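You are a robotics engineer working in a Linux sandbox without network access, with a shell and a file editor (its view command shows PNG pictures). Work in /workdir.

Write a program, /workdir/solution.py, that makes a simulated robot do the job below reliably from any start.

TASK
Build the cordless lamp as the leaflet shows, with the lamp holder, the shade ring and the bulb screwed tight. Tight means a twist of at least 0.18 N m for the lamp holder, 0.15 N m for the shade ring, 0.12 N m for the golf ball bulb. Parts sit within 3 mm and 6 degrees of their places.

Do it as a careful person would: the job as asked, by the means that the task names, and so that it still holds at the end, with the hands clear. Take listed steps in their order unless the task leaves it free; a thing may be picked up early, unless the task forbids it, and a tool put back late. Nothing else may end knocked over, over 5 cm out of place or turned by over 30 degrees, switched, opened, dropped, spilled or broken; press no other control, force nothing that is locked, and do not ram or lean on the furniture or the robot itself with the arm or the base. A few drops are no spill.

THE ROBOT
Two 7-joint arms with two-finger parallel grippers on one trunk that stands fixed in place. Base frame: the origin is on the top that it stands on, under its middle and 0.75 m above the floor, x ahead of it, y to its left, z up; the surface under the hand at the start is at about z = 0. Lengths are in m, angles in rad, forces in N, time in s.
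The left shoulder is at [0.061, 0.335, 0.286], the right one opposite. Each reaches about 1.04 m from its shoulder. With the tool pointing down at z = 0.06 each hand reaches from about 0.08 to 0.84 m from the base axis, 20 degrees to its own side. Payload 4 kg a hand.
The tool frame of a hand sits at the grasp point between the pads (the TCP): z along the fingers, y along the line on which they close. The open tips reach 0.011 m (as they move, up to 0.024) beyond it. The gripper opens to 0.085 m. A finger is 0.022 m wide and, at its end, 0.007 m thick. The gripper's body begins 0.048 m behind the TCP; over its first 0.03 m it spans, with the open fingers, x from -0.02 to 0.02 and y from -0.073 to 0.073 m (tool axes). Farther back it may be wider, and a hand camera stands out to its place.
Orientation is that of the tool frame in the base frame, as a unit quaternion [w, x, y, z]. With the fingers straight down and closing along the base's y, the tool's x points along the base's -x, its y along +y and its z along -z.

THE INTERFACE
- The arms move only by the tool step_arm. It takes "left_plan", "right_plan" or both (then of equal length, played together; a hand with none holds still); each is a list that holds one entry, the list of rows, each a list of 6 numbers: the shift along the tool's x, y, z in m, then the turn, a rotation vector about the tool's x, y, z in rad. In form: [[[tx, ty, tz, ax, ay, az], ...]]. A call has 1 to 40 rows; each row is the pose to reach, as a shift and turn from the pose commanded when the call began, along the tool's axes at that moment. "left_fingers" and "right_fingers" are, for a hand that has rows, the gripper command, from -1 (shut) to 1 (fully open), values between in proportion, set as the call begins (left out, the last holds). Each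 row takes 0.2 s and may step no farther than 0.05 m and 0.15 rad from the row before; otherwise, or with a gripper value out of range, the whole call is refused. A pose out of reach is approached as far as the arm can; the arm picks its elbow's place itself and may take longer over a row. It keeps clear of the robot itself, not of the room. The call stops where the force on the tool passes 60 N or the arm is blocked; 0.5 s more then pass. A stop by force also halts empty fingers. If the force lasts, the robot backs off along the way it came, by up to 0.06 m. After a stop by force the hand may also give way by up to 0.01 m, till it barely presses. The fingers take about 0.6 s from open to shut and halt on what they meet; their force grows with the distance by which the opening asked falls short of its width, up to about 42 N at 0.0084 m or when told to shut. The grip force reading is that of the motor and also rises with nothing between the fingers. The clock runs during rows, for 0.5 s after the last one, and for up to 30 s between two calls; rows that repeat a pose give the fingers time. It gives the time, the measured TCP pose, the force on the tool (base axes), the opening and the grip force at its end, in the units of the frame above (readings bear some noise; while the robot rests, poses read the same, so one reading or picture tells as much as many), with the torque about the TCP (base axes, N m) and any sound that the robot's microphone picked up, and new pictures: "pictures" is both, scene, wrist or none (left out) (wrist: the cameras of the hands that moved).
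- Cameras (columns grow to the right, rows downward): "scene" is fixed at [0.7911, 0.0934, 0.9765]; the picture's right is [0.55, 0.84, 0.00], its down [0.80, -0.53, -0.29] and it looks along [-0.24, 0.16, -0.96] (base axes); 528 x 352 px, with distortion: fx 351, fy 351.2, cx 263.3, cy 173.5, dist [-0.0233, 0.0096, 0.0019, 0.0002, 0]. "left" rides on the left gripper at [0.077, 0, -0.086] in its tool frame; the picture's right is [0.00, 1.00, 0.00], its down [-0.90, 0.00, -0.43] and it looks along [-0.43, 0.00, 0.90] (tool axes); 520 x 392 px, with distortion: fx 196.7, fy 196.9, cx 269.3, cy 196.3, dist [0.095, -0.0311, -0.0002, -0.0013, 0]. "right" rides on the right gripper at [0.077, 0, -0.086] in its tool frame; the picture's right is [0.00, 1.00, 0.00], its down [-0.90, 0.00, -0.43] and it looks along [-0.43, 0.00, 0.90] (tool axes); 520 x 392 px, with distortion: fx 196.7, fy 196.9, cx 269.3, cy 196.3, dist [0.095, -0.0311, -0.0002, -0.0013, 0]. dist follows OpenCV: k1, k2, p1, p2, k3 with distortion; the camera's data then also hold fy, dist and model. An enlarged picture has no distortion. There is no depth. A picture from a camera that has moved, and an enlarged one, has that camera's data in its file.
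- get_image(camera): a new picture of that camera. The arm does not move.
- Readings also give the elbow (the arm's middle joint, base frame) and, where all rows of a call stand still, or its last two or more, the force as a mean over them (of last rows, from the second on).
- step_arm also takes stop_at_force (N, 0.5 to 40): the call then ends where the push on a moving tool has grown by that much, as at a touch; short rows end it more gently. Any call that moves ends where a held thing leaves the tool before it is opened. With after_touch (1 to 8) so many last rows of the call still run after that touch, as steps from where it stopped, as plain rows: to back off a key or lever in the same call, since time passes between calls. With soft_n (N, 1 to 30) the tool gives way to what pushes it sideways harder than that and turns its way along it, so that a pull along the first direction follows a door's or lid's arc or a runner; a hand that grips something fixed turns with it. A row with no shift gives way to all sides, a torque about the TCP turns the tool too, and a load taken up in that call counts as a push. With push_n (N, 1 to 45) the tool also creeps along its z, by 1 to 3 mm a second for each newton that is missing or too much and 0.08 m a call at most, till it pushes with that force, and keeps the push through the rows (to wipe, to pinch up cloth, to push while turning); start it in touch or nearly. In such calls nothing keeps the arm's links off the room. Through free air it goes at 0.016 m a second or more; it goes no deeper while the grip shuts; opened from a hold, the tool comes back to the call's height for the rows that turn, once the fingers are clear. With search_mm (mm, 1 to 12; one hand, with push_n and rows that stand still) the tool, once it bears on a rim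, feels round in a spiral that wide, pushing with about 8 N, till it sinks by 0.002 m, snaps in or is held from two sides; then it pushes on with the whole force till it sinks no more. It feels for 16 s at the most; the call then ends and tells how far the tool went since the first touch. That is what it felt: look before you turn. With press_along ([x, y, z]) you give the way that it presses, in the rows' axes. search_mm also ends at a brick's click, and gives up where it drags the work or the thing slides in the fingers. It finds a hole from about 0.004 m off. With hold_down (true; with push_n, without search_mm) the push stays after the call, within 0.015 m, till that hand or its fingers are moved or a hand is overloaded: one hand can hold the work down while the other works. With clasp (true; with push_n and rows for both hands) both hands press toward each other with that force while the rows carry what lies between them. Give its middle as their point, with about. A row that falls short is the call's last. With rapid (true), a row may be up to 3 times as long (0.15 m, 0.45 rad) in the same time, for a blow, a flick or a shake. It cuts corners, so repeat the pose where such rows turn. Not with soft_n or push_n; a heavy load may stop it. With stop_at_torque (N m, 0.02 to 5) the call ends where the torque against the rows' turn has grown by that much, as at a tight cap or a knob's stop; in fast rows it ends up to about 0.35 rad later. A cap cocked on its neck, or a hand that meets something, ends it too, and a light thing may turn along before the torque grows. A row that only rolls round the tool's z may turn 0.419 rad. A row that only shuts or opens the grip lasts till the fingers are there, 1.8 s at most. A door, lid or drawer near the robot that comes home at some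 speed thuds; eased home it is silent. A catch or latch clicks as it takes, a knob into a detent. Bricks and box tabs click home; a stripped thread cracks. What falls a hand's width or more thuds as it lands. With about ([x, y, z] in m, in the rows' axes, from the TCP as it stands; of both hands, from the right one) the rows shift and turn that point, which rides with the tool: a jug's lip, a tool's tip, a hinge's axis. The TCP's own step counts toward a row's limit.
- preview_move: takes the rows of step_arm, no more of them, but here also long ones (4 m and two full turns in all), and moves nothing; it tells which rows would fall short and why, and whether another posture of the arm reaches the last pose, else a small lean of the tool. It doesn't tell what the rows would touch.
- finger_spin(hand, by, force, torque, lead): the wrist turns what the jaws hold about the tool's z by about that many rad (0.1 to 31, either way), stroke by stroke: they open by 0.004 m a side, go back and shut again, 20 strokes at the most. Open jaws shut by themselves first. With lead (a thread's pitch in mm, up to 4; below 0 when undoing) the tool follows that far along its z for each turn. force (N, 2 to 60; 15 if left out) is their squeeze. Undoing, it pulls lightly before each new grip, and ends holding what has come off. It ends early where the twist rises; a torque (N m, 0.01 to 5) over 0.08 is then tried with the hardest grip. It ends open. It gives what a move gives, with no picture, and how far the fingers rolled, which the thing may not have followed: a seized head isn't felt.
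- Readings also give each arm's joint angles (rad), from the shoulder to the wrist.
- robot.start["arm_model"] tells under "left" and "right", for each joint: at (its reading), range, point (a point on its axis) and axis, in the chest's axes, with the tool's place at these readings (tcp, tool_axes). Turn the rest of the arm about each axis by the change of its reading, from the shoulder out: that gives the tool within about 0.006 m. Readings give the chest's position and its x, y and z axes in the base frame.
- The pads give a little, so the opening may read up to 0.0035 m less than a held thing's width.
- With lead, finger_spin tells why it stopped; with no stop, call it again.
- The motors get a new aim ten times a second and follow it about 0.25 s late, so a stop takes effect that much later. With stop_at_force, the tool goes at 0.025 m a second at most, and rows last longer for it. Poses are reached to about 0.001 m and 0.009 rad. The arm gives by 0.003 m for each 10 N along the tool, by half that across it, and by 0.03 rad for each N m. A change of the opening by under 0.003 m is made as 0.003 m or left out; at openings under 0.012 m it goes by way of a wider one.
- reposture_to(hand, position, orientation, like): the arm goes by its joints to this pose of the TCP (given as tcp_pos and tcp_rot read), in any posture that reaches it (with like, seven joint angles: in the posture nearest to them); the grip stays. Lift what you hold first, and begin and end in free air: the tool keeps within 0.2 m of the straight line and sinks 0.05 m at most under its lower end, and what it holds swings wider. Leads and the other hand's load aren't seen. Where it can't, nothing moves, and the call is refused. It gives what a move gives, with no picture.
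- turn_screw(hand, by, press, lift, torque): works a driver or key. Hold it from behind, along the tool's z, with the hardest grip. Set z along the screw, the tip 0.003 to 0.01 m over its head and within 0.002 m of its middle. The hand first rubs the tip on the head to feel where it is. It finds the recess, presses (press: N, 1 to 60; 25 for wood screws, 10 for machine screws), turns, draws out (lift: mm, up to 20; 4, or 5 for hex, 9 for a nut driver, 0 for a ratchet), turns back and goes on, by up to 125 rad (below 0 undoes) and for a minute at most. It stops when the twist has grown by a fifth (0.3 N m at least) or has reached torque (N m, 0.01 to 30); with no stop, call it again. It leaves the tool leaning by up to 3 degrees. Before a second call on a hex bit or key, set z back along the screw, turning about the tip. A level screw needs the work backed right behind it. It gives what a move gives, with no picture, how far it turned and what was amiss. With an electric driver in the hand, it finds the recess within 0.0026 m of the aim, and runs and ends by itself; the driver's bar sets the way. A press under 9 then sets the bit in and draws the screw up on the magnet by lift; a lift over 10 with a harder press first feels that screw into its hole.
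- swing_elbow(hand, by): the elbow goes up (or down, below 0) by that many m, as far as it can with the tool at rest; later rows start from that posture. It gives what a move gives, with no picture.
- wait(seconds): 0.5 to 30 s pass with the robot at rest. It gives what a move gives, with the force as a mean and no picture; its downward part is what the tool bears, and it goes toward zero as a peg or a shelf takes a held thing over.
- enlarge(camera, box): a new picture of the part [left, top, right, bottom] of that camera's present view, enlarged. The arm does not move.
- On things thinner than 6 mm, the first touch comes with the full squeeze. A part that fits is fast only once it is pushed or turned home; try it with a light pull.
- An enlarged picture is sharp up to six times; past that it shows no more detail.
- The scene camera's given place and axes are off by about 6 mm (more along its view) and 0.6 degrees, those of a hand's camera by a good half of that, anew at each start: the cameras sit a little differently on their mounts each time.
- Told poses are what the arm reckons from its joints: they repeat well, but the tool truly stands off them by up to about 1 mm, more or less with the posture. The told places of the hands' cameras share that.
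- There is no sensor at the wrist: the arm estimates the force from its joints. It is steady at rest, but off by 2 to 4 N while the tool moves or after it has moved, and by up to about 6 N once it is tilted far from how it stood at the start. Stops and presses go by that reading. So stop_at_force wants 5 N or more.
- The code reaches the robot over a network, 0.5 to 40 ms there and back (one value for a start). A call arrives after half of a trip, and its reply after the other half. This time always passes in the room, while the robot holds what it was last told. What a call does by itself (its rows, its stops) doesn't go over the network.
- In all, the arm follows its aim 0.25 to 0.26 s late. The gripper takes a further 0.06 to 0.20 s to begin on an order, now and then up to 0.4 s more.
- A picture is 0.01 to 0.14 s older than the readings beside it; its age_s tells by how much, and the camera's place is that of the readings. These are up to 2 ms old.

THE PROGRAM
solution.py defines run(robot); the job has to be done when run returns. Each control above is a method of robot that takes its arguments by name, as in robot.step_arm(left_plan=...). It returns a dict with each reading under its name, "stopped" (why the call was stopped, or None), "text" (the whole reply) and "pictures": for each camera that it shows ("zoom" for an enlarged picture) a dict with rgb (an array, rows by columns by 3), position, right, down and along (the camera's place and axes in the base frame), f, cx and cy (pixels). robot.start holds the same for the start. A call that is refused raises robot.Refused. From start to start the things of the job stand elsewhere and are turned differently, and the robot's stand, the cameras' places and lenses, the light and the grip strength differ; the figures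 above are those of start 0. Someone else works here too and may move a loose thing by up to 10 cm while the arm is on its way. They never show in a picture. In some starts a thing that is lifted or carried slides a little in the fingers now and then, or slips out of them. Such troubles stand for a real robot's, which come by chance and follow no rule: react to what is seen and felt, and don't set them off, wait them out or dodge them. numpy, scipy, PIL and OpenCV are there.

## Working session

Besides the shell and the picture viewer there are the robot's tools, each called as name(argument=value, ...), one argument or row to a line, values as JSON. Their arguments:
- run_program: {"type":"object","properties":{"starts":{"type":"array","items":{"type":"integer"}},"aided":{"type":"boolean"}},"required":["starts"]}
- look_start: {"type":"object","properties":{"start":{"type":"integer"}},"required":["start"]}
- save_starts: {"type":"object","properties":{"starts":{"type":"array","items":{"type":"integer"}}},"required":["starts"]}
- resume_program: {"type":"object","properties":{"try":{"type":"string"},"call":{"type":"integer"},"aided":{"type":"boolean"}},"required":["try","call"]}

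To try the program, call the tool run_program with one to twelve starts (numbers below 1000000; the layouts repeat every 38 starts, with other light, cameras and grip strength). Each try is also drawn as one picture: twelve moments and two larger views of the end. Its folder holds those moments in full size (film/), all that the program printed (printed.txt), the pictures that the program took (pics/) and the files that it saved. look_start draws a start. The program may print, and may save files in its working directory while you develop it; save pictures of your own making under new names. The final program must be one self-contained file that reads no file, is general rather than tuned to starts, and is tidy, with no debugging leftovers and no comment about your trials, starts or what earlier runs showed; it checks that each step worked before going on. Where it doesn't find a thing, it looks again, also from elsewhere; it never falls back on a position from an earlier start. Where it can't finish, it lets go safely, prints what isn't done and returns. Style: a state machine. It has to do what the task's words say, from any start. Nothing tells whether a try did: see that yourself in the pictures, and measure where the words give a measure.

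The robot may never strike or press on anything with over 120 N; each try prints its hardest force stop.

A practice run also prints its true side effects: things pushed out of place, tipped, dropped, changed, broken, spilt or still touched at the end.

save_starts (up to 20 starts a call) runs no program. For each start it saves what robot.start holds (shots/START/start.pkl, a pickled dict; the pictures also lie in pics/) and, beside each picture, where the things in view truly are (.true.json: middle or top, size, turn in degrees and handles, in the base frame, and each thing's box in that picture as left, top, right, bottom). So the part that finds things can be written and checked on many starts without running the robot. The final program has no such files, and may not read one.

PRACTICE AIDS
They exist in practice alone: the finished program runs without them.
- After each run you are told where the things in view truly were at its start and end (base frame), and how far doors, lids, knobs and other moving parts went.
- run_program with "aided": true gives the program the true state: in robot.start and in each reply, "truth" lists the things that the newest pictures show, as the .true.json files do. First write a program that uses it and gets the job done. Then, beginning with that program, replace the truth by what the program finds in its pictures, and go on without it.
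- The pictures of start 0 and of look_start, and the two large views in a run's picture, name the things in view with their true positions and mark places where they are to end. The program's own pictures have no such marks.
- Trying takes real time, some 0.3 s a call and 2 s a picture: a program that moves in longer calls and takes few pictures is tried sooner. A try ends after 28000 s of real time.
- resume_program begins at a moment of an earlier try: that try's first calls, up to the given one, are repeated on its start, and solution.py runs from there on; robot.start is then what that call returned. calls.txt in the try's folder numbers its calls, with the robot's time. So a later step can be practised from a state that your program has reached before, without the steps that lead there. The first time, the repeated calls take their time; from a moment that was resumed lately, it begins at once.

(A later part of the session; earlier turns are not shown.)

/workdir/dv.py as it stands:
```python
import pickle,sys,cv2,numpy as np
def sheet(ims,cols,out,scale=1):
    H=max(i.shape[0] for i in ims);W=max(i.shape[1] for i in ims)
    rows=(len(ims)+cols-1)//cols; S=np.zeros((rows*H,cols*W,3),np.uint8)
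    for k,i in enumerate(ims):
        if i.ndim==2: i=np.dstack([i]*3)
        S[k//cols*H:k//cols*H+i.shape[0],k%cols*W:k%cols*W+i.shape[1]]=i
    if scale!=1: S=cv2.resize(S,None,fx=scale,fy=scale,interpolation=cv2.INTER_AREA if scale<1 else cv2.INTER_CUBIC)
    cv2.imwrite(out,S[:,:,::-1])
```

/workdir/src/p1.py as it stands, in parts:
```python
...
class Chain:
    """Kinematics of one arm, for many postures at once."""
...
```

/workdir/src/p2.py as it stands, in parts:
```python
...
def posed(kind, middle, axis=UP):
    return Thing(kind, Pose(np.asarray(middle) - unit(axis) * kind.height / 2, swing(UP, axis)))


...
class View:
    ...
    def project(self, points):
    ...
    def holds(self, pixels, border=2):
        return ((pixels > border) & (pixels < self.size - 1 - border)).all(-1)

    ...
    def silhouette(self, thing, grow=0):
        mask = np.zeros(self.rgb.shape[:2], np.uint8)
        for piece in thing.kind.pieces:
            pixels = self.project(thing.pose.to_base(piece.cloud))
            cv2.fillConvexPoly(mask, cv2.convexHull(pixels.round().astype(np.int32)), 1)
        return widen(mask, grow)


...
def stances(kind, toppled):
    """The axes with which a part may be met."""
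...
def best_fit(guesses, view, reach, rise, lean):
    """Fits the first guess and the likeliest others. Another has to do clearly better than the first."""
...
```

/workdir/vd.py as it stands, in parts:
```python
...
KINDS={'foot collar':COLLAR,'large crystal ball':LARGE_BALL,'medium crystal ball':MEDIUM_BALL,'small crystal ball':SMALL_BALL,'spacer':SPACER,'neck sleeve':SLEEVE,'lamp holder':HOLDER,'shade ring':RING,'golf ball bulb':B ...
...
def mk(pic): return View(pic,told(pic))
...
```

```bash
cd /workdir && cat src/p2.py && cat vd.py t6.py x1.py
```

```text
# ------------------------------------------------------------------- parts

def circle(radius, height, count=48):
    """Points of a circle round a part's axis; radius and height in mm."""
    angles = np.arange(count) * 2 * math.pi / count
    return np.stack([radius * np.cos(angles), radius * np.sin(angles), np.full(count, height)], 1) / 1000


@dataclass(frozen=True)
class Piece:
    """A convex solid of revolution, in mm.

    profile: (radius, height) pairs; outline: how far its silhouette can be trusted;
    creases: (radius, height, outward and upward part of the face's normal, trust).
    """
    profile: tuple
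    outline: float
    creases: tuple = ()

    @cached_property
    def cloud(self):
        return np.vstack([circle(r, h) for r, h in self.profile])


@dataclass(frozen=True, eq=False)
class Kind:
    """A kind of part. Lengths in m; heights count from its lower end."""
    name: str
    pieces: tuple
    width: float = 0.0         # across the band that the pads take
    band: tuple = (0.0, 0.0)   # lower and upper end of that band
    two_way: bool = False      # fits either way up
    dark: bool = False

    @cached_property
    def height(self):
        return max(h for piece in self.pieces for _, h in piece.profile) / 1000

    @cached_property
    def radius(self):
        return max(r for piece in self.pieces for r, _ in piece.profile) / 1000

    @cached_property
    def cloud(self):
        return np.vstack([piece.cloud[::3] for piece in self.pieces])


def both_ends(height, *creases):
    """Creases (radius, depth under the end face, trust) at the upper and the lower end."""
    return tuple((r, height * (1 + way) / 2 - way * sunk, 0, way, trust)
                 for way in (1, -1) for r, sunk, trust in creases)


def ball(name, diameter, height):
    radius, half = diameter / 2, height / 2
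    steps = np.linspace(-1, 1, 21) * math.asin(half / radius)
    profile = tuple((radius * math.cos(a), half + radius * math.sin(a)) for a in steps)
    return Kind(name, (Piece(profile, 1.0, both_ends(height, (5.75, 0.5, 1.0))),),
                diameter / 1000, (half / 1000 - 0.003, half / 1000 + 0.003), True)


def tube(name, diameter, height):
    radius = diameter / 2
    profile = ((radius - 0.7, 0), (radius, 0.7), (radius, height - 0.7), (radius - 0.7, height))
    ends = both_ends(height, (radius - 0.7, 0, 0.5), (radius, 0.7, 0.7), (6.7, 0, 0.7), (5.75, 1, 1.0))
    return Kind(name, (Piece(profile, 0.25, ends),), diameter / 1000, (0.001, height / 1000 - 0.001), True)


COLLAR = Kind("foot collar", (Piece(((20, 0), (20, 9), (12, 18)), 0.25, (
    (20, 9, 0.75, 0.66, 0.7), (12, 18, 0, 1, 1.0), (20, 0, 0, -1, 1.0),
    *both_ends(18, (6.7, 0, 0.7), (5.75, 1, 1.0)))),), 0.040, (0.0, 0.009))
LARGE_BALL = ball("large ball", 56, 52)
MEDIUM_BALL = ball("medium ball", 48, 43)
SMALL_BALL = ball("small ball", 40, 34)
SPACER = tube("spacer", 24, 12)
SLEEVE = tube("neck sleeve", 19, 24)
HOLDER = Kind("lamp holder", (
    Piece(((11, 0), (11, 14)), 0.7, ((11, 0, 0, -1, 0.5), (5.4, 0, 0, -1, 1.0))),
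    Piece(((15.5, 14), (17.7, 19), (17.7, 36)), 1.0),
    Piece(((13.2, 36), (13.2, 56), (12.5, 58)), 0.3, ((12.5, 58, 0, 1, 1.0), (7.4, 57.4, 0, 1, 1.0)))),
    0.035, (0.021, 0.035))
RING = Kind("shade ring", (Piece(((19.5, 0), (20.2, 1), (20.2, 14), (19.5, 15)), 1.0, both_ends(
    15, (19.5, 0, 0.7), (14.4, 0, 0.5), (13.3, 1.2, 1.0))),), 0.040, (0.001, 0.014), True, True)
BULB = Kind("bulb", (
    Piece(((5.5, 0), (6.6, 1.5), (6.6, 14)), 0.7),
    Piece(((10.5, 14), (17.5, 25), (17.5, 36), (14.7, 44), (8, 49), (2, 50)), 1.0)), 0.035, (0.025, 0.036))
SHADE = Kind("shade", (Piece(((80, 0), (80, 90)), 0.1, (
    (80, 90, 0, 1, 0.5), (77.7, 90, 0, 1, 0.5), (23.5, 35, 0, 1, 1.0), (14.1, 35, 0, 1, 1.0))),),
    0.002, (0.060, 0.082), dark=True)
BASE = Kind("lamp base", (Piece(((60, 0), (60, 17), (57, 20)), 1.0),))
ROD_TIP = Kind("rod tip", (Piece(((5, 0), (5, 8.6), (4.2, 10)), 0.5, ((4.2, 10, 0, 1, 1.0),)),))


@dataclass
class Thing:
    """A part and where it is: the origin is on its axis at its lower end, z is its axis."""
    kind: Kind
    pose: Pose
    score: float = 0.0

    @property
    def axis(self):
        return self.pose.R[:, 2]

    @property
    def middle(self):
        return self.at(self.kind.height / 2)

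    def at(self, height):
        return self.pose.p + self.axis * height

    def cloud(self):
        return self.pose.to_base(self.kind.cloud)


def posed(kind, middle, axis=UP):
    return Thing(kind, Pose(np.asarray(middle) - unit(axis) * kind.height / 2, swing(UP, axis)))


# ------------------------------------------------------------------ seeing

class View:
    """A picture with its camera."""

    def __init__(self, picture, frame):
        self.rgb, self.frame = picture["rgb"], frame
        self.focal = np.array([picture["f"], picture.get("fy", picture["f"])])
        self.centre = np.array([picture["cx"], picture["cy"]])
        self.dist = np.array(picture.get("dist", np.zeros(5)), float)
        self.size = np.array(self.rgb.shape[1::-1])
        image = cv2.GaussianBlur(self.rgb.astype(np.float32), (0, 0), 0.9)
        self.light = image.mean(2)
        red, green, blue = np.moveaxis(np.log(image + 4), 2, 0)
        red, blue = red - green, blue - green
        self.wood = (red > 0.13) & (red - blue > 0.31) & (self.light > 45)
        self.green = (red < -0.11) & (red > -0.42) & (blue < -0.045) & (self.light > 25)
        self.blurred = {}
        toned = np.sqrt(image + 4)
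        self.gx, self.gy = (cv2.Sobel(toned, -1, dx, 1 - dx, scale=0.125) for dx in (1, 0))
        xx, yy, xy = ((a * b).sum(2) for a, b in ((self.gx, self.gx), (self.gy, self.gy), (self.gx, self.gy)))
        self.grain = max(float(np.sqrt(np.percentile(xx + yy, 30))), 0.02)
        self.flow = np.dstack([xx - yy, 2 * xy]) / (xx + yy + (4 * self.grain) ** 2)[..., None]

    def project(self, points):
        local = self.frame.to_local(points)
        flat = np.clip(local[..., :2] / np.maximum(local[..., 2:], 1e-3), -2.0, 2.0)
        if self.dist.any():
            k1, k2, p1, p2, k3 = self.dist
            x, y = flat[..., 0], flat[..., 1]
            rr = np.minimum(x * x + y * y, 3.0)
            gain = 1 + rr * (k1 + rr * (k2 + rr * k3))
            flat = np.stack([x * gain + 2 * p1 * x * y + p2 * (rr + 2 * x * x),
                             y * gain + p1 * (rr + 2 * y * y) + 2 * p2 * x * y], -1)
        return flat * self.focal + self.centre

    def rays(self, pixels):
        flat = (np.reshape(pixels, (-1, 1, 2)) - self.centre) / self.focal
        flat = cv2.undistortPoints(flat, np.eye(3), self.dist).reshape(-1, 2)
        return unit(np.column_stack([flat, np.ones(len(flat))])) @ self.frame.R.T

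    def on_level(self, pixels, height):
        """Where the rays of these pixels meet a level plane."""
        rays = self.rays(pixels)
        return self.frame.p + rays * ((height - self.frame.p[2]) / np.minimum(rays[:, 2:], -1e-3))

    def soft_flow(self, blur):
        """Edge directions, blurred by about so many pixels."""
        blur = round(blur * 2) / 2
        if blur not in self.blurred:
            self.blurred[blur] = cv2.GaussianBlur(self.flow, (0, 0), blur)
        return self.blurred[blur]

    def holds(self, pixels, border=2):
        return ((pixels > border) & (pixels < self.size - 1 - border)).all(-1)

    def pixel_size(self, point):
        return self.frame.to_local(point)[2] / self.focal[0]

    def silhouette(self, thing, grow=0):
        mask = np.zeros(self.rgb.shape[:2], np.uint8)
        for piece in thing.kind.pieces:
            pixels = self.project(thing.pose.to_base(piece.cloud))
            cv2.fillConvexPoly(mask, cv2.convexHull(pixels.round().astype(np.int32)), 1)
        return widen(mask, grow)


def depth(mask):
    """Distance of each pixel from the outside of a mask."""
    return cv2.distanceTransform(mask.astype(np.uint8), cv2.DIST_L2, cv2.DIST_MASK_PRECISE)


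def widen(mask, by):
    """Grows a mask by so many pixels, or shrinks it."""
    return depth(mask == 0) <= by if by >= 0 else depth(mask) > -by


def sample(image, pixels):
    pixels = pixels.astype(np.float32)
    return cv2.remap(image, pixels[..., 0], pixels[..., 1], cv2.INTER_LINEAR)


def edges_of(thing, view, spacing=3.0):
    """Points on the visible edges of a thing, their normals in the picture, and their trust."""
    eye = thing.pose.to_local(view.frame.p)
    pieces = sorted(thing.kind.pieces, key=lambda piece: abs(np.mean(piece.profile, 0)[1] / 1000 - eye[2]))
    found, covers = [], []
    for piece in pieces:
        pixels = view.project(thing.pose.to_base(piece.cloud))
        hull = cv2.convexHull(pixels.astype(np.float32), returnPoints=False)[:, 0]
        loops = [(piece.cloud[hull], None, piece.outline)]
        loops += [(circle(r, h), (out, up), trust) for r, h, out, up, trust in piece.creases]
        for loop, face, trust in loops:
            loop = np.vstack([loop, loop[:1]])
            path = view.project(thing.pose.to_base(loop))
            run = np.r_[0, np.cumsum(np.linalg.norm(np.diff(path, axis=0), axis=1))]
            count = int(np.clip(run[-1] / spacing, 8, 90))
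            stops = (np.arange(count) + 0.5) * run[-1] / count
            points = np.column_stack([np.interp(stops, run, c) for c in loop.T])
            at = view.project(thing.pose.to_base(points))
            along = np.column_stack([np.interp(stops + 1, run, c, period=run[-1])
                                     - np.interp(stops - 1, run, c, period=run[-1]) for c in path.T])
            seen = np.ones(count, bool)
            if face:
                normal = unit(points * [1, 1, 0]) * face[0] + UP * face[1]
                seen &= (normal * unit(eye - points)).sum(1) > 0.15
            for cover in covers:
                side, to = np.roll(cover, -1, 0) - cover, at[:, None] - cover
                inward = unit(side)[:, 0] * to[..., 1] - unit(side)[:, 1] * to[..., 0]
                seen &= inward.min(1) < -1.0
            found.append(np.column_stack([thing.pose.to_base(points), unit(along[:, ::-1] * [1, -1]),
                                          np.full(count, trust)])[seen])
        covers.append(pixels[hull])
    found = np.vstack(found)
    return found[:, :3], found[:, 3:5], found[:, 5]


def agreement(flow, pixels, normals, trust):
    """How well the picture's edges run along the given ones: about 1 at best, 0 by chance."""
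    doubled = np.column_stack([normals[:, 0] ** 2 - normals[:, 1] ** 2, 2 * normals[:, 0] * normals[:, 1]])
    met = sample(flow, pixels.reshape(-1, len(normals), 2))
    return (met * doubled).sum(2) @ trust / trust.sum()


def slide(thing, view, reach):
    """Slides a thing across the view, up to reach, to where its edges agree best with the picture."""
    points, normals, trust = edges_of(thing, view, 4.0)
    span = reach / view.pixel_size(thing.middle)
    step = max(1.0, span / 20)
    grid = np.arange(-span, span + step, step)
    shifts = np.stack(np.meshgrid(grid, grid), -1).reshape(-1, 2)
    scores = agreement(view.soft_flow(0.7 * step), view.project(points) + shifts[:, None], normals, trust)
    middle = view.project(thing.middle)
    start, end = view.rays([middle, middle + shifts[scores.argmax()]])
    if start[2] < -0.6:
        start, end = start / -start[2], end / -end[2]
    distance = np.linalg.norm(thing.middle - view.frame.p) / np.linalg.norm(start)
    return Thing(thing.kind, thing.pose.shifted((end - start) * distance), float(scores.max()))


def fit(thing, view, rise=0.0005, lean=0.003, reach=0.002):
    """Pulls a thing's edges onto the picture's. rise and lean: how far its height and axis may give."""
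    kind, prior = thing.kind, thing
    size = view.pixel_size(thing.middle)
    give = np.array([1.0, 1.0, rise, lean, lean, lean])
    for share in (1.0, 1.0, 0.7, 0.5, 0.35, 0.25, 0.25):
        points, normals, trust = edges_of(thing, view)
        pixels = view.project(points)
        window = max(2.0, share * reach / size)
        offsets = np.linspace(-window, window, 2 * math.ceil(window * 2) + 1)
        line = pixels[:, None] + normals[:, None] * offsets[:, None]
        slope = np.linalg.norm(sample(view.gx, line) * normals[:, :1, None]
                               + sample(view.gy, line) * normals[:, 1:, None], axis=2)
        peaks = (slope > np.roll(slope, 1, 1)) & (slope >= np.roll(slope, -1, 1))
        peaks[:, [0, -1]] = False
        merit = peaks * slope * np.exp(-(offsets / window) ** 2)
        best = merit.argmax(1)
        strength = (slope * peaks)[np.arange(len(best)), best]
        miss = offsets[best]
        weight = trust * view.holds(pixels) * strength ** 2 / (strength ** 2 + (4 * view.grain) ** 2)
        moves = np.hstack([np.tile(np.eye(3), (len(points), 1, 1)),
                           np.cross(np.eye(3), (points - thing.middle)[:, None])])
        J = ((view.project(points[:, None] + 1e-5 * moves) - pixels[:, None]) * normals[:, None]).sum(2) / 1e-5
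        drift = np.r_[thing.middle - prior.middle, np.cross(prior.axis, thing.axis)]
        noise = max(1.5, 0.0006 / size)
        change = np.zeros(6)
        for _ in range(4):
            w = weight / (1 + ((miss - J @ change) / (0.4 * window)) ** 2) / noise ** 2
            change = np.linalg.solve((J.T * w) @ J + np.diag(give ** -2), (J.T * w) @ miss - drift / give ** 2)
        thing = posed(kind, thing.middle + change[:3], turn(change[3:]) @ thing.axis)
    points, normals, trust = edges_of(thing, view)
    thing.score = float(agreement(view.flow, view.project(points), normals, trust)[0])
    return thing


def around(count, lean):
    """Directions that lean so far from the vertical, all round."""
    return [turn(UP * 2 * math.pi * i / count) @ [math.sin(lean), 0.0, math.cos(lean)] for i in range(count)]


def resting(kind, spot, axis):
    """A thing with its middle over spot and its lowest point at spot's height."""
    thing = posed(kind, spot, axis)
    return Thing(kind, thing.pose.shifted(UP * (spot[2] - thing.cloud()[:, 2].min())))


def stances(kind, toppled):
    """The axes with which a part may be met."""
    if kind is BULB:
        return [UP] + around(16, math.pi / 2)
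    if not toppled or kind in (SHADE, BASE):
        return [UP]
    if kind.two_way:
        return [UP] + around(16, math.pi / 2)[:8] + around(8, 0.4) + around(12, 0.8)
    return [UP, -UP] + around(16, math.pi / 2)


def best_fit(guesses, view, reach, rise, lean):
    """Fits the first guess and the likeliest others. Another has to do clearly better than the first."""
    first, *others = (slide(guess, view, reach) for guess in guesses)
    best = fit(first, view, rise, lean)
    bar = best.score + 0.04
    for guess in sorted(others, key=lambda thing: -thing.score)[:3]:
        guess = fit(guess, view, rise, max(lean, 0.2))
        if guess.score > bar:
            best, bar = guess, guess.score
    return best


def plausible(thing, view):
    """From 0 to 1: the thing stands free on wood or tray, and is as dark or as bright as its kind."""
    if thing.kind is SHADE:
        return 1.0
    size = view.pixel_size(thing.middle)
    ground = view.wood | view.green
    inside = view.silhouette(thing)
    halo = widen(inside, 0.006 / size) & ~widen(inside, 0.002 / size)
    if not (inside & ~ground).any() or not (halo & ground).any():
        return 0.0
    bright = np.percentile(view.light[inside & ~ground], 80) > 0.9 * np.median(view.light[ground])
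    return min(1.0, 0.35 + 0.8 * ground[halo].mean()) * (0.5 if bright == thing.kind.dark else 1.0)


def spots(view, size):
    """Middles and half widths of whatever on the table is neither wood nor tray."""
    ground = view.wood | view.green
    table = np.zeros(ground.shape, np.uint8)
    solid = cv2.findNonZero(widen(ground, -0.012 / size).astype(np.uint8))
    if solid is None:
        return []
    cv2.fillConvexPoly(table, cv2.convexHull(solid), 1)
    other = widen(widen(~ground & widen(table, 0.03 / size), 0.003 / size), -0.003 / size)
    _, labels, stats, _ = cv2.connectedComponentsWithStats((~other).astype(np.uint8), connectivity=4)
    other |= (stats[:, cv2.CC_STAT_AREA] < (0.034 / size) ** 2)[labels]
    deep = cv2.GaussianBlur(depth(np.pad(other, 1))[1:-1, 1:-1], (0, 0), 1.0) * size
    peaks = (deep == cv2.dilate(deep, np.ones((9, 9)))) & (deep > 0.0045) & (deep < 0.075)
    found = []
    for y, x in sorted(zip(*np.nonzero(peaks)), key=lambda at: -deep[at]):
        if all(np.hypot(x - u, y - v) * size > max(half, 0.012) for (u, v), half in found):
            found.append(((x, y), deep[y, x]))
    return found


def recognise(view, kinds, toppled=False):
    """The things of these kinds that a view from above shows, likeliest first."""
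    size = view.pixel_size(view.on_level(view.size / 2, 0.02)[0])
    found = []
    for pixel, half in spots(view, size):
        for kind in kinds:
            expected = 0.0235 if kind is SHADE else kind.radius
            if not 0.5 * min(expected, kind.height) < half < 1.35 * expected + 0.004:
                continue
            spot = view.on_level(pixel, 0.003 + min(kind.height / 2, 0.035))[0] * [1, 1, 0] + UP * 0.003
            thing = best_fit([resting(kind, spot, axis) for axis in stances(kind, toppled)],
                             view, 0.014, 0.002, 0.03)
            if thing.score > 0.3:
                thing.score *= plausible(thing, view)
                found.append(thing)
    return apart(sorted((thing for thing in found if thing.score > 0.42), key=lambda thing: -thing.score))


def overlap(a, b):
    return np.linalg.norm((a.middle - b.middle)[:2]) < 0.75 * (a.kind.radius + b.kind.radius)


def apart(things):
    """Drops each thing that would stand inside an earlier one."""
    kept = []
    for thing in things:
        if not any(overlap(thing, other) for other in kept):
            kept.append(thing)
    return kept
exec(''.join(open(f'src/p{i}.py').read() for i in range(3)))
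from dv import *
import json,glob,time
np.set_printoptions(precision=2,suppress=True,linewidth=200)
KINDS={'foot collar':COLLAR,'large crystal ball':LARGE_BALL,'medium crystal ball':MEDIUM_BALL,'small crystal ball':SMALL_BALL,'spacer':SPACER,'neck sleeve':SLEEVE,'lamp holder':HOLDER,'shade ring':RING,'golf ball bulb':BULB,'drum shade':SHADE,'lamp base':BASE}
def told(pic): return Pose(np.array(pic['position']),np.column_stack([pic['right'],pic['down'],pic['along']]))
def mk(pic): return View(pic,told(pic))
def draw(view,things,k=1,im=None):
    im=cv2.resize(view.rgb,None,fx=k,fy=k,interpolation=cv2.INTER_CUBIC) if im is None else im
    for t in things:
        P,n,w=edges_of(t,view)
        for u,ww in zip(view.project(P),w):
            cv2.circle(im,tuple(int(round(v)) for v in (u+.5)*k-.5),1 if k>1 else 0,(255,0,0) if ww>.6 else (0,0,255),-1)
        u=view.project(t.middle)*k
        cv2.putText(im,f'{t.kind.name[:9]} {t.score:.2f}',(int(np.clip(u[0]-30,0,im.shape[1]-110)),int(np.clip(u[1]-t.kind.radius/view.pixel_size(t.middle)*k-4,12,im.shape[0]))),0,0.45,(255,255,0),1)
    return im
from vd import *
ims=[]
ALL=[COLLAR,LARGE_BALL,MEDIUM_BALL,SMALL_BALL,SPACER,SLEEVE,HOLDER,RING,BULB,SHADE,BASE]
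keep=apart
def apart(t):
    k=keep(t)
    for a in k: a.rival=max([(round(b.score,2),b.kind.name) for b in t if overlap(a,b) and b.kind is not a.kind],default=None)
    return k
import vd; vd.apart=apart
for s in (0,12,21,19):
    D=pickle.load(open(f'runs/017_start{s}/data.pkl','rb'))
    for k in ('wide_lamp base','tile_lamp base','tile_lamp shade tray','tile_lamp stem tray'):
        v=mk(D[k]['pic']); t0=time.time(); f=recognise(v,ALL if 'tile' in k else [BASE]); ims.append(draw(v,f))
        print(s,k,round(time.time()-t0,1),[(t.kind.name,round(t.score,2),t.rival) for t in f])
sheet(ims,4,'v/a.png')

import pickle, time
np.set_printoptions(precision=3,suppress=True,linewidth=200)
LOG=[]
def glide(arm,goal):
    q1,m=arm.chain.solve([goal]); q1=q1[0]
    if m[0]<0: print('unreachable',goal.p); return False
    q0=arm.q; n=int(max(abs(q1-q0).max()/0.1,2))+1
    s=np.linspace(0,1,n+1)[:,None]
    p,R,_,_=arm.chain.forward(q0+s*(q1-q0))
    p=p+(1-s)*(arm.aim.p-p[0])+s*(goal.p-p[-1])
    poses=[Pose(a,b) for a,b in zip(p[1:-1],R[1:-1])]+[goal]
    t=time.time()
    ok=arm.follow(poses)
    LOG.append((arm.side,q0,[(x.p,x.R) for x in poses],arm.q.copy()))
    print(arm.side,ok,n,'q',arm.q,'want',q1,'err',(arm.pose.p-goal.p)*1000,round(time.time()-t,1),arm.stopped)
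    return ok
CAM=np.array([0.077,0,-0.086])
def above(c,heading,tilt=0.21):
    R=tool_axes(heading,tilt); return Pose(np.array(c)-R@CAM,R)
def box(pic,P,half):
    C=np.array([pic['right'],pic['down'],pic['along']]); v=C@(np.array(P)-pic['position']); u=pic['f']*v[:2]/v[2]+[pic['cx'],pic['cy']]; r=pic['f']*half/v[2]
    H,W=pic['rgb'].shape[:2]; a=W/H
    return [int(round(b)) for b in np.clip([u[0]-r*a,u[1]-r,u[0]+r*a,u[1]+r],0,[W,H,W,H])]
def run(robot):
    D={}; t0=time.time()
    arms={s:Arm(robot,s) for s in ('left','right')}
    def keep(name,r,cam,arm=None):
        D[name]=dict(pic=r['pictures'][cam],truth=r.get('truth'),pose=arm and (arm.pose.p,arm.pose.R)); return r['pictures'][cam]
    for s,a in arms.items():
        a.follow([a.aim.shifted(UP*0.02)])
        glide(a,above([0.52,a.chain.shoulder[1],0.62],0))
    T={t['name']:t for t in robot.start['truth']}
    for s,a in arms.items():
        r=robot.get_image(camera=s); keep('look_'+s,r,s,a)
        for t in r['truth']: T[t['name']]=t
    lamp=np.array(T['lamp base']['centre'])
    near='left' if lamp[1]>0 else 'right'; far='right' if near=='left' else 'left'
    f=arms[far]; h=1.0*np.sign(f.chain.shoulder[1])
    glide(f,Pose(f.chain.shoulder*[1,1,0]+[0.36*math.cos(h),0.36*math.sin(h),0.40],tool_axes(h)))
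    a=arms[near]
    for nm in ('lamp shade tray','lamp base','lamp stem tray'):
        c=np.array(T.get(nm,T['drum shade' if 'shade' in nm else 'medium crystal ball'])['centre'])*[1,1,0]; d=c-a.chain.shoulder*[1,1,0]; r=np.linalg.norm(d)
        cam=c+d/r*(np.clip(r,0.33,0.62)-r)+UP*0.5
        glide(a,above(cam,bearing(d)))
        w=keep('wide_'+nm,robot.get_image(camera=near),near,a)
        keep('tile_'+nm,robot.enlarge(camera=near,box=box(w,c,0.19)),'zoom',a)
    tip=lamp*[1,1,0]+[0,0,0.228]; b=bearing(tip-a.chain.shoulder)
    for i,(dh,tl) in enumerate([(-1.9,0),(0,0),(1.9,0),(1.3,0.87),(-1.3,0.87)]):
        R=tool_axes(b+dh,tl)
        if not glide(a,Pose(tip+UP*0.06-R[:,2]*0.014,R)): continue
        w=keep(f'rodw{i}',robot.get_image(camera=near),near,a)
        keep(f'rod{i}',robot.enlarge(camera=near,box=box(w,tip,0.025)),'zoom',a)
    glide(a,Pose(a.chain.shoulder*[1,1,0]+[0.22,0.28*np.sign(a.chain.shoulder[1]),0.40],tool_axes(0.9*np.sign(a.chain.shoulder[1]))))
    r=robot.get_image(camera='scene'); w=keep('scene',r,'scene')
    for t in r['truth']: T[t['name']]=t
    keep('leaflet',robot.enlarge(camera='scene',box=box(w,T.get('cordless lamp leaflet',{'centre':[0.25,0,0.13]})['centre'],0.16)),'zoom')
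    D['log']=LOG; D['start']={k:v for k,v in robot.start.items() if k!='pictures'}
    pickle.dump(D,open('data.pkl','wb')); print('real',time.time()-t0,'sim',r['time_s'], time.strftime('%X'))
```

View /workdir/start0/pics/000_scene.png

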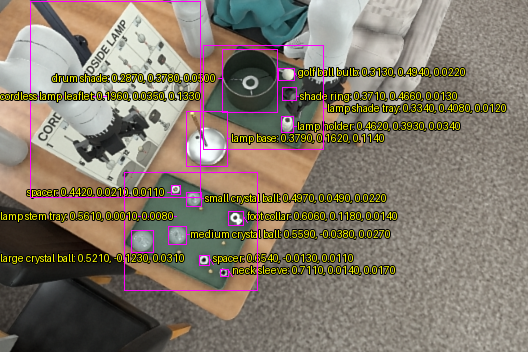

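View /workdir/v/a.png

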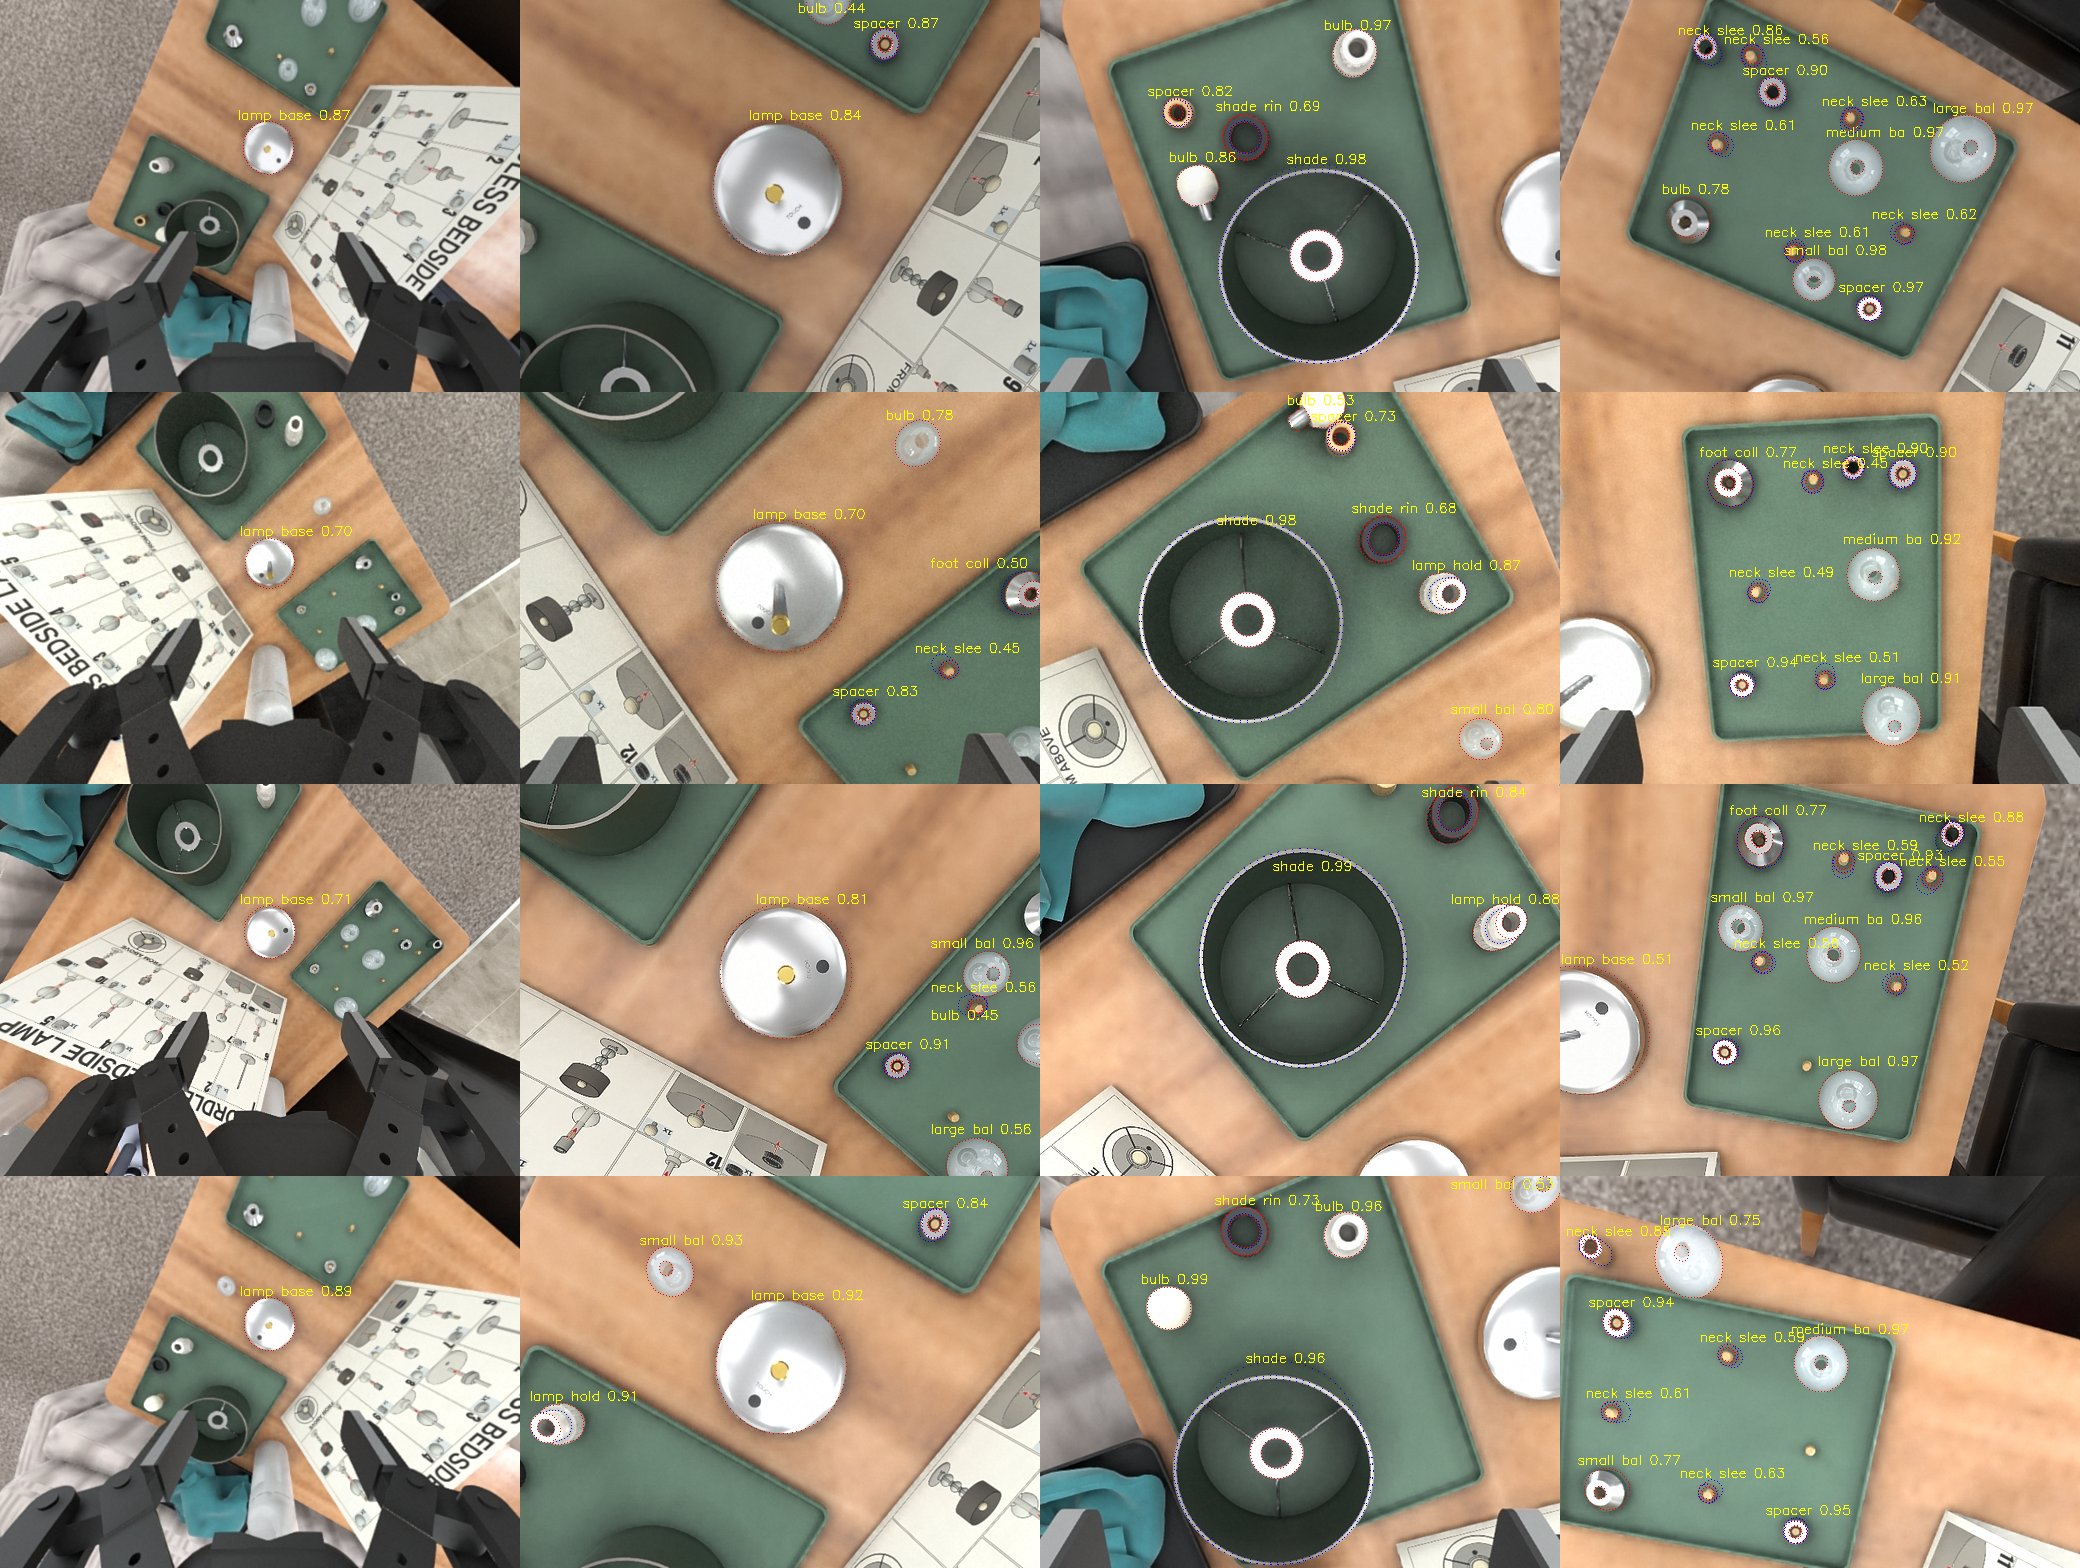

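```bash
cd /workdir && cat > t7.py <<'E'
from vd import *
S=pickle.load(open('shots/0/start.pkl','rb'))
c=Chain(S,'left'); print(c.limits.T, c.upper,c.fore,c.hand, c.points, c.axes)
zs={}
for n in range(38):
    for f in glob.glob(f'shots/{n}/pics/*.true.json'):
        T=json.load(open(f)); T=T if isinstance(T,list) else T.get('things',T)
        for t in T:
            zs.setdefault(t['name'],set()).add((t['centre'][2],t.get('tilt')))
for k,v in zs.items(): print(k,sorted(v,key=lambda a:a[0])[:12])
print([t for t in T if 'leaf' in t['name']])
p=S['pictures']['left']; print({k:v for k,v in p.items() if k!='rgb'}); print(S['left_tcp_pos'],S['left_tcp_rot'])
E
python3 t7.py; grep -h -B1 -A1 reposture runs/*/calls.txt | cut -c1-150 | head -12; ls runs | tr '\n' ' '
```

```text
[[-3.05 -2.2  -3.05  0.03 -3.05 -2.04 -3.05]
 [ 3.05  2.2   3.05  2.53  3.05  2.04  3.05]] 0.42086687919103355 0.3144292289212312 0.3095000807754338 [[0.06 0.33 0.16]
 [0.06 0.34 0.29]
 [0.16 0.31 0.47]
 [0.25 0.28 0.66]
 [0.44 0.36 0.6 ]
 [0.53 0.4  0.57]
 [0.53 0.4  0.4 ]] [[ 0.    0.   -1.  ]
 [ 0.28  0.96  0.  ]
 [ 0.45 -0.13  0.89]
 [-0.32  0.9   0.29]
 [ 0.88  0.4  -0.26]
 [-0.41  0.91 -0.  ]
 [ 0.    0.   -1.  ]]
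lamp base [(0.114, 0)]
foot collar [(0.014, 0)]
large crystal ball [(0.027, 7), (0.031, 0), (0.031, 1), (0.031, 2)]
spacer [(0.011, 0)]
medium crystal ball [(0.022, 2), (0.023, 6), (0.027, 0), (0.027, 1)]
small crystal ball [(0.017, 0), (0.022, 0), (0.022, 1)]
neck sleeve [(0.012, 0), (0.017, 0)]
drum shade [(0.05, 0)]
lamp holder [(0.034, 0)]
shade ring [(0.013, 0)]
golf ball bulb [(0.021, 65), (0.022, 90), (0.023, 95), (0.023, 91), (0.023, 93), (0.023, 90), (0.024, 91), (0.024, 87), (0.025, 96), (0.032, 0)]
cordless lamp leaflet [(0.133, 0)]
lamp stem tray [(0.008, 0)]
lamp shade tray [(0.012, 0)]
storm peg [(0.243, 0)]
parcel label [(0.125, 0)]
peg tray [(0.237, 0)]
label feeder [(0.088, 0)]
teal shorts [(0.036, None)]
sea board [(-0.111, 0)]
[{'name': 'cordless lamp leaflet', 'centre': [0.319, -0.192, 0.133], 'size': [0.42, 0.193, 0.265], 'yaw': 41.0, 'tilt': 0, 'foot_top_z': [0.0, 0.265], 'box': [10, -15, 306, 248]}]
{'position': array([0.45, 0.4 , 0.35]), 'right': array([-0.,  1., -0.]), 'down': array([0.9 , 0.  , 0.43]), 'along': array([ 0.43,  0.  , -0.9 ]), 'f': 196.7, 'cx': 269.3, 'cy': 196.3, 'fy': 196.9, 'dist': array([ 0.1 , -0.03, -0.  , -0.  ,  0.  ]), 'model': 'radial', 'age_s': 0.039}
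[0.5314, 0.4015, 0.2623] [0.0, -0.001, 1.0, 0.0]
1 2.7 s step_arm
2 10.7 s reposture_to
3 13.0 s step_arm
--
1 2.7 s step_arm
2 9.3 s reposture_to
3 9.3 s enlarge
--
6 11.3 s enlarge
7 16.5 s reposture_to
8 16.5 s enlarge
--
002_start1 004_start30 005_start30 006_start20 007_start20 008_start20 009_start20 010_start20 011_start20 012_start20 013_start20 014_start20 015_start20 016_start0 016_start12 016_start19 016_start21 017_start0 017_start12 017_start19 017_start21 
```

```bash
cd /workdir && cat > t8.py <<'E'
from vd import *
ALL=[COLLAR,LARGE_BALL,MEDIUM_BALL,SMALL_BALL,SPACER,SLEEVE,HOLDER,RING,BULB,SHADE,BASE]
rows=[];crops={}
for s in (0,12,21,19):
    D=pickle.load(open(f'runs/017_start{s}/data.pkl','rb'))
    T={}
    for k,d in D.items():
        if isinstance(d,dict) and d.get('truth'):
            for t in d['truth']: T[(t['name'],tuple(np.round(t['centre'],2)))]=t
    for k in ('tile_lamp base','tile_lamp shade tray','tile_lamp stem tray'):
        v=mk(D[k]['pic']); wl=np.median(v.light[v.wood])
        for t in T.values():
            kind=KINDS.get(t['name'])
            if kind in (None,BASE,SHADE): continue
            c=np.array(t['centre'])
            if not v.holds(v.project(c),18): continue
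            th=best_fit([posed(kind,c,a) for a in stances(kind,False)],v,0.008,0.002,0.03)
            m=v.silhouette(th,-2.0); L=v.light[m]/wl; rgb=v.rgb[m].astype(float)+4
            w=np.log(v.rgb[v.wood].astype(float).mean(0)+4)
            col=np.median(np.log(rgb[:,2]/rgb[:,0]))-(w[2]-w[0])
            rows.append((kind.name,s,round(th.score,2),np.percentile(L,[5,20,50,80,95]),round(col,2),round(v.wood[m].mean(),2),round(v.green[m].mean(),2),round(wl),round(np.median(v.light[v.green])/wl,2)))
            u=v.project(th.middle).round().astype(int); im=np.pad(v.rgb,((40,40),(40,40),(0,0)))[u[1]:u[1]+80,u[0]:u[0]+80]
            crops.setdefault(kind.name,[]).append(cv2.resize(im,None,fx=2,fy=2,interpolation=cv2.INTER_CUBIC))
for r in sorted(rows,key=lambda r:r[0]): print(*r)
sheet([c for k in sorted(crops) for c in crops[k]],10,'v/a.png')
E
python3 t8.py
```

```text
bulb 0 0.89 [1.04 1.34 1.53 1.62 1.63] 0.49 0.0 0.0 155 0.6
bulb 19 0.99 [1.32 1.45 1.47 1.48 1.48] 0.5 0.0 0.0 173 0.61
foot collar 0 0.76 [0.43 0.63 0.89 1.27 1.39] 0.54 0.05 0.08 145 0.71
foot collar 12 0.77 [0.46 0.54 0.76 1.44 1.48] 0.53 0.03 0.1 171 0.72
foot collar 21 0.77 [0.46 0.6  0.84 1.25 1.27] 0.51 0.05 0.1 163 0.71
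foot collar 19 0.77 [0.47 0.67 1.02 1.33 1.34] 0.49 0.02 0.07 190 0.71
lamp holder 0 0.92 [0.52 1.04 1.3  1.58 1.62] 0.49 0.0 0.0 155 0.6
lamp holder 12 0.87 [0.51 0.97 1.26 1.48 1.52] 0.46 0.0 0.0 167 0.59
lamp holder 21 0.88 [0.54 0.96 1.21 1.39 1.43] 0.44 0.0 0.0 177 0.59
lamp holder 19 0.91 [0.54 1.03 1.25 1.48 1.53] 0.47 0.0 0.0 166 0.66
lamp holder 19 0.9 [0.49 0.99 1.27 1.47 1.48] 0.47 0.0 0.0 173 0.61
large ball 0 0.97 [1.   1.11 1.23 1.33 1.43] 0.61 0.0 0.0 145 0.71
large ball 12 0.91 [0.97 1.07 1.18 1.27 1.36] 0.59 0.0 0.02 171 0.72
large ball 21 0.96 [0.97 1.07 1.18 1.28 1.37] 0.57 0.0 0.01 163 0.71
large ball 19 0.82 [1.   1.1  1.23 1.31 1.33] 0.53 0.0 0.0 190 0.71
medium ball 0 0.97 [0.9  1.11 1.24 1.34 1.42] 0.61 0.0 0.05 145 0.71
medium ball 12 0.91 [0.91 1.05 1.17 1.26 1.36] 0.59 0.0 0.07 171 0.72
medium ball 21 0.96 [0.86 1.05 1.18 1.3  1.37] 0.58 0.0 0.04 163 0.71
medium ball 19 0.97 [0.84 1.05 1.18 1.27 1.31] 0.57 0.0 0.05 190 0.71
neck sleeve 0 0.87 [0.22 0.38 0.71 1.24 1.34] 0.58 0.0 0.38 145 0.71
neck sleeve 12 0.89 [0.1  0.19 0.97 1.17 1.22] 0.54 0.0 0.03 171 0.72
neck sleeve 21 0.89 [0.18 0.31 0.59 1.2  1.26] 0.54 0.0 0.41 163 0.71
neck sleeve 19 0.88 [0.41 0.54 0.7  1.23 1.32] 0.1 0.5 0.0 190 0.71
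shade ring 0 0.69 [0.28 0.32 0.38 0.47 0.49] 0.57 0.0 0.41 155 0.6
shade ring 12 0.68 [0.26 0.33 0.39 0.48 0.49] 0.56 0.0 0.39 167 0.59
shade ring 21 0.84 [0.16 0.25 0.38 0.49 0.49] 0.53 0.0 0.38 177 0.59
shade ring 19 0.72 [0.29 0.32 0.39 0.5  0.52] 0.56 0.0 0.41 173 0.61
small ball 0 0.98 [0.85 1.1  1.2  1.31 1.36] 0.61 0.0 0.06 145 0.71
small ball 12 0.78 [1.04 1.12 1.19 1.27 1.33] 0.48 0.0 0.0 145 0.66
small ball 12 0.81 [1.03 1.09 1.18 1.27 1.32] 0.48 0.0 0.0 167 0.59
small ball 21 0.96 [0.91 1.01 1.11 1.23 1.29] 0.57 0.0 0.01 155 0.65
small ball 21 0.97 [0.83 1.05 1.16 1.28 1.35] 0.57 0.0 0.07 163 0.71
small ball 19 0.93 [1.04 1.13 1.23 1.31 1.37] 0.52 0.0 0.0 166 0.66
spacer 0 0.88 [0.52 0.75 1.13 1.17 1.23] 0.54 0.15 0.05 128 0.6
spacer 0 0.9 [0.2  0.52 1.17 1.2  1.22] 0.55 0.0 0.11 145 0.71
spacer 0 0.97 [0.69 0.94 1.52 1.69 1.71] 0.55 0.1 0.0 145 0.71
spacer 12 0.86 [0.49 0.74 1.04 1.08 1.15] 0.51 0.1 0.07 145 0.66
spacer 12 0.9 [0.53 0.8  1.1  1.15 1.18] 0.53 0.14 0.0 171 0.72
spacer 12 0.94 [0.6  0.84 1.32 1.48 1.48] 0.54 0.07 0.04 171 0.72
spacer 21 0.91 [0.45 0.67 1.08 1.13 1.15] 0.51 0.17 0.06 155 0.65
spacer 21 0.93 [0.22 0.44 1.15 1.2  1.21] 0.52 0.0 0.07 163 0.71
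spacer 21 0.96 [0.58 0.85 1.4  1.53 1.54] 0.51 0.04 0.02 163 0.71
spacer 19 0.84 [0.5  0.77 1.11 1.15 1.22] 0.52 0.14 0.06 166 0.66
spacer 19 0.94 [0.5  0.73 1.24 1.34 1.34] 0.49 0.14 0.06 190 0.71
spacer 19 0.95 [0.61 0.84 1.24 1.33 1.34] 0.49 0.1 0.0 190 0.71
```

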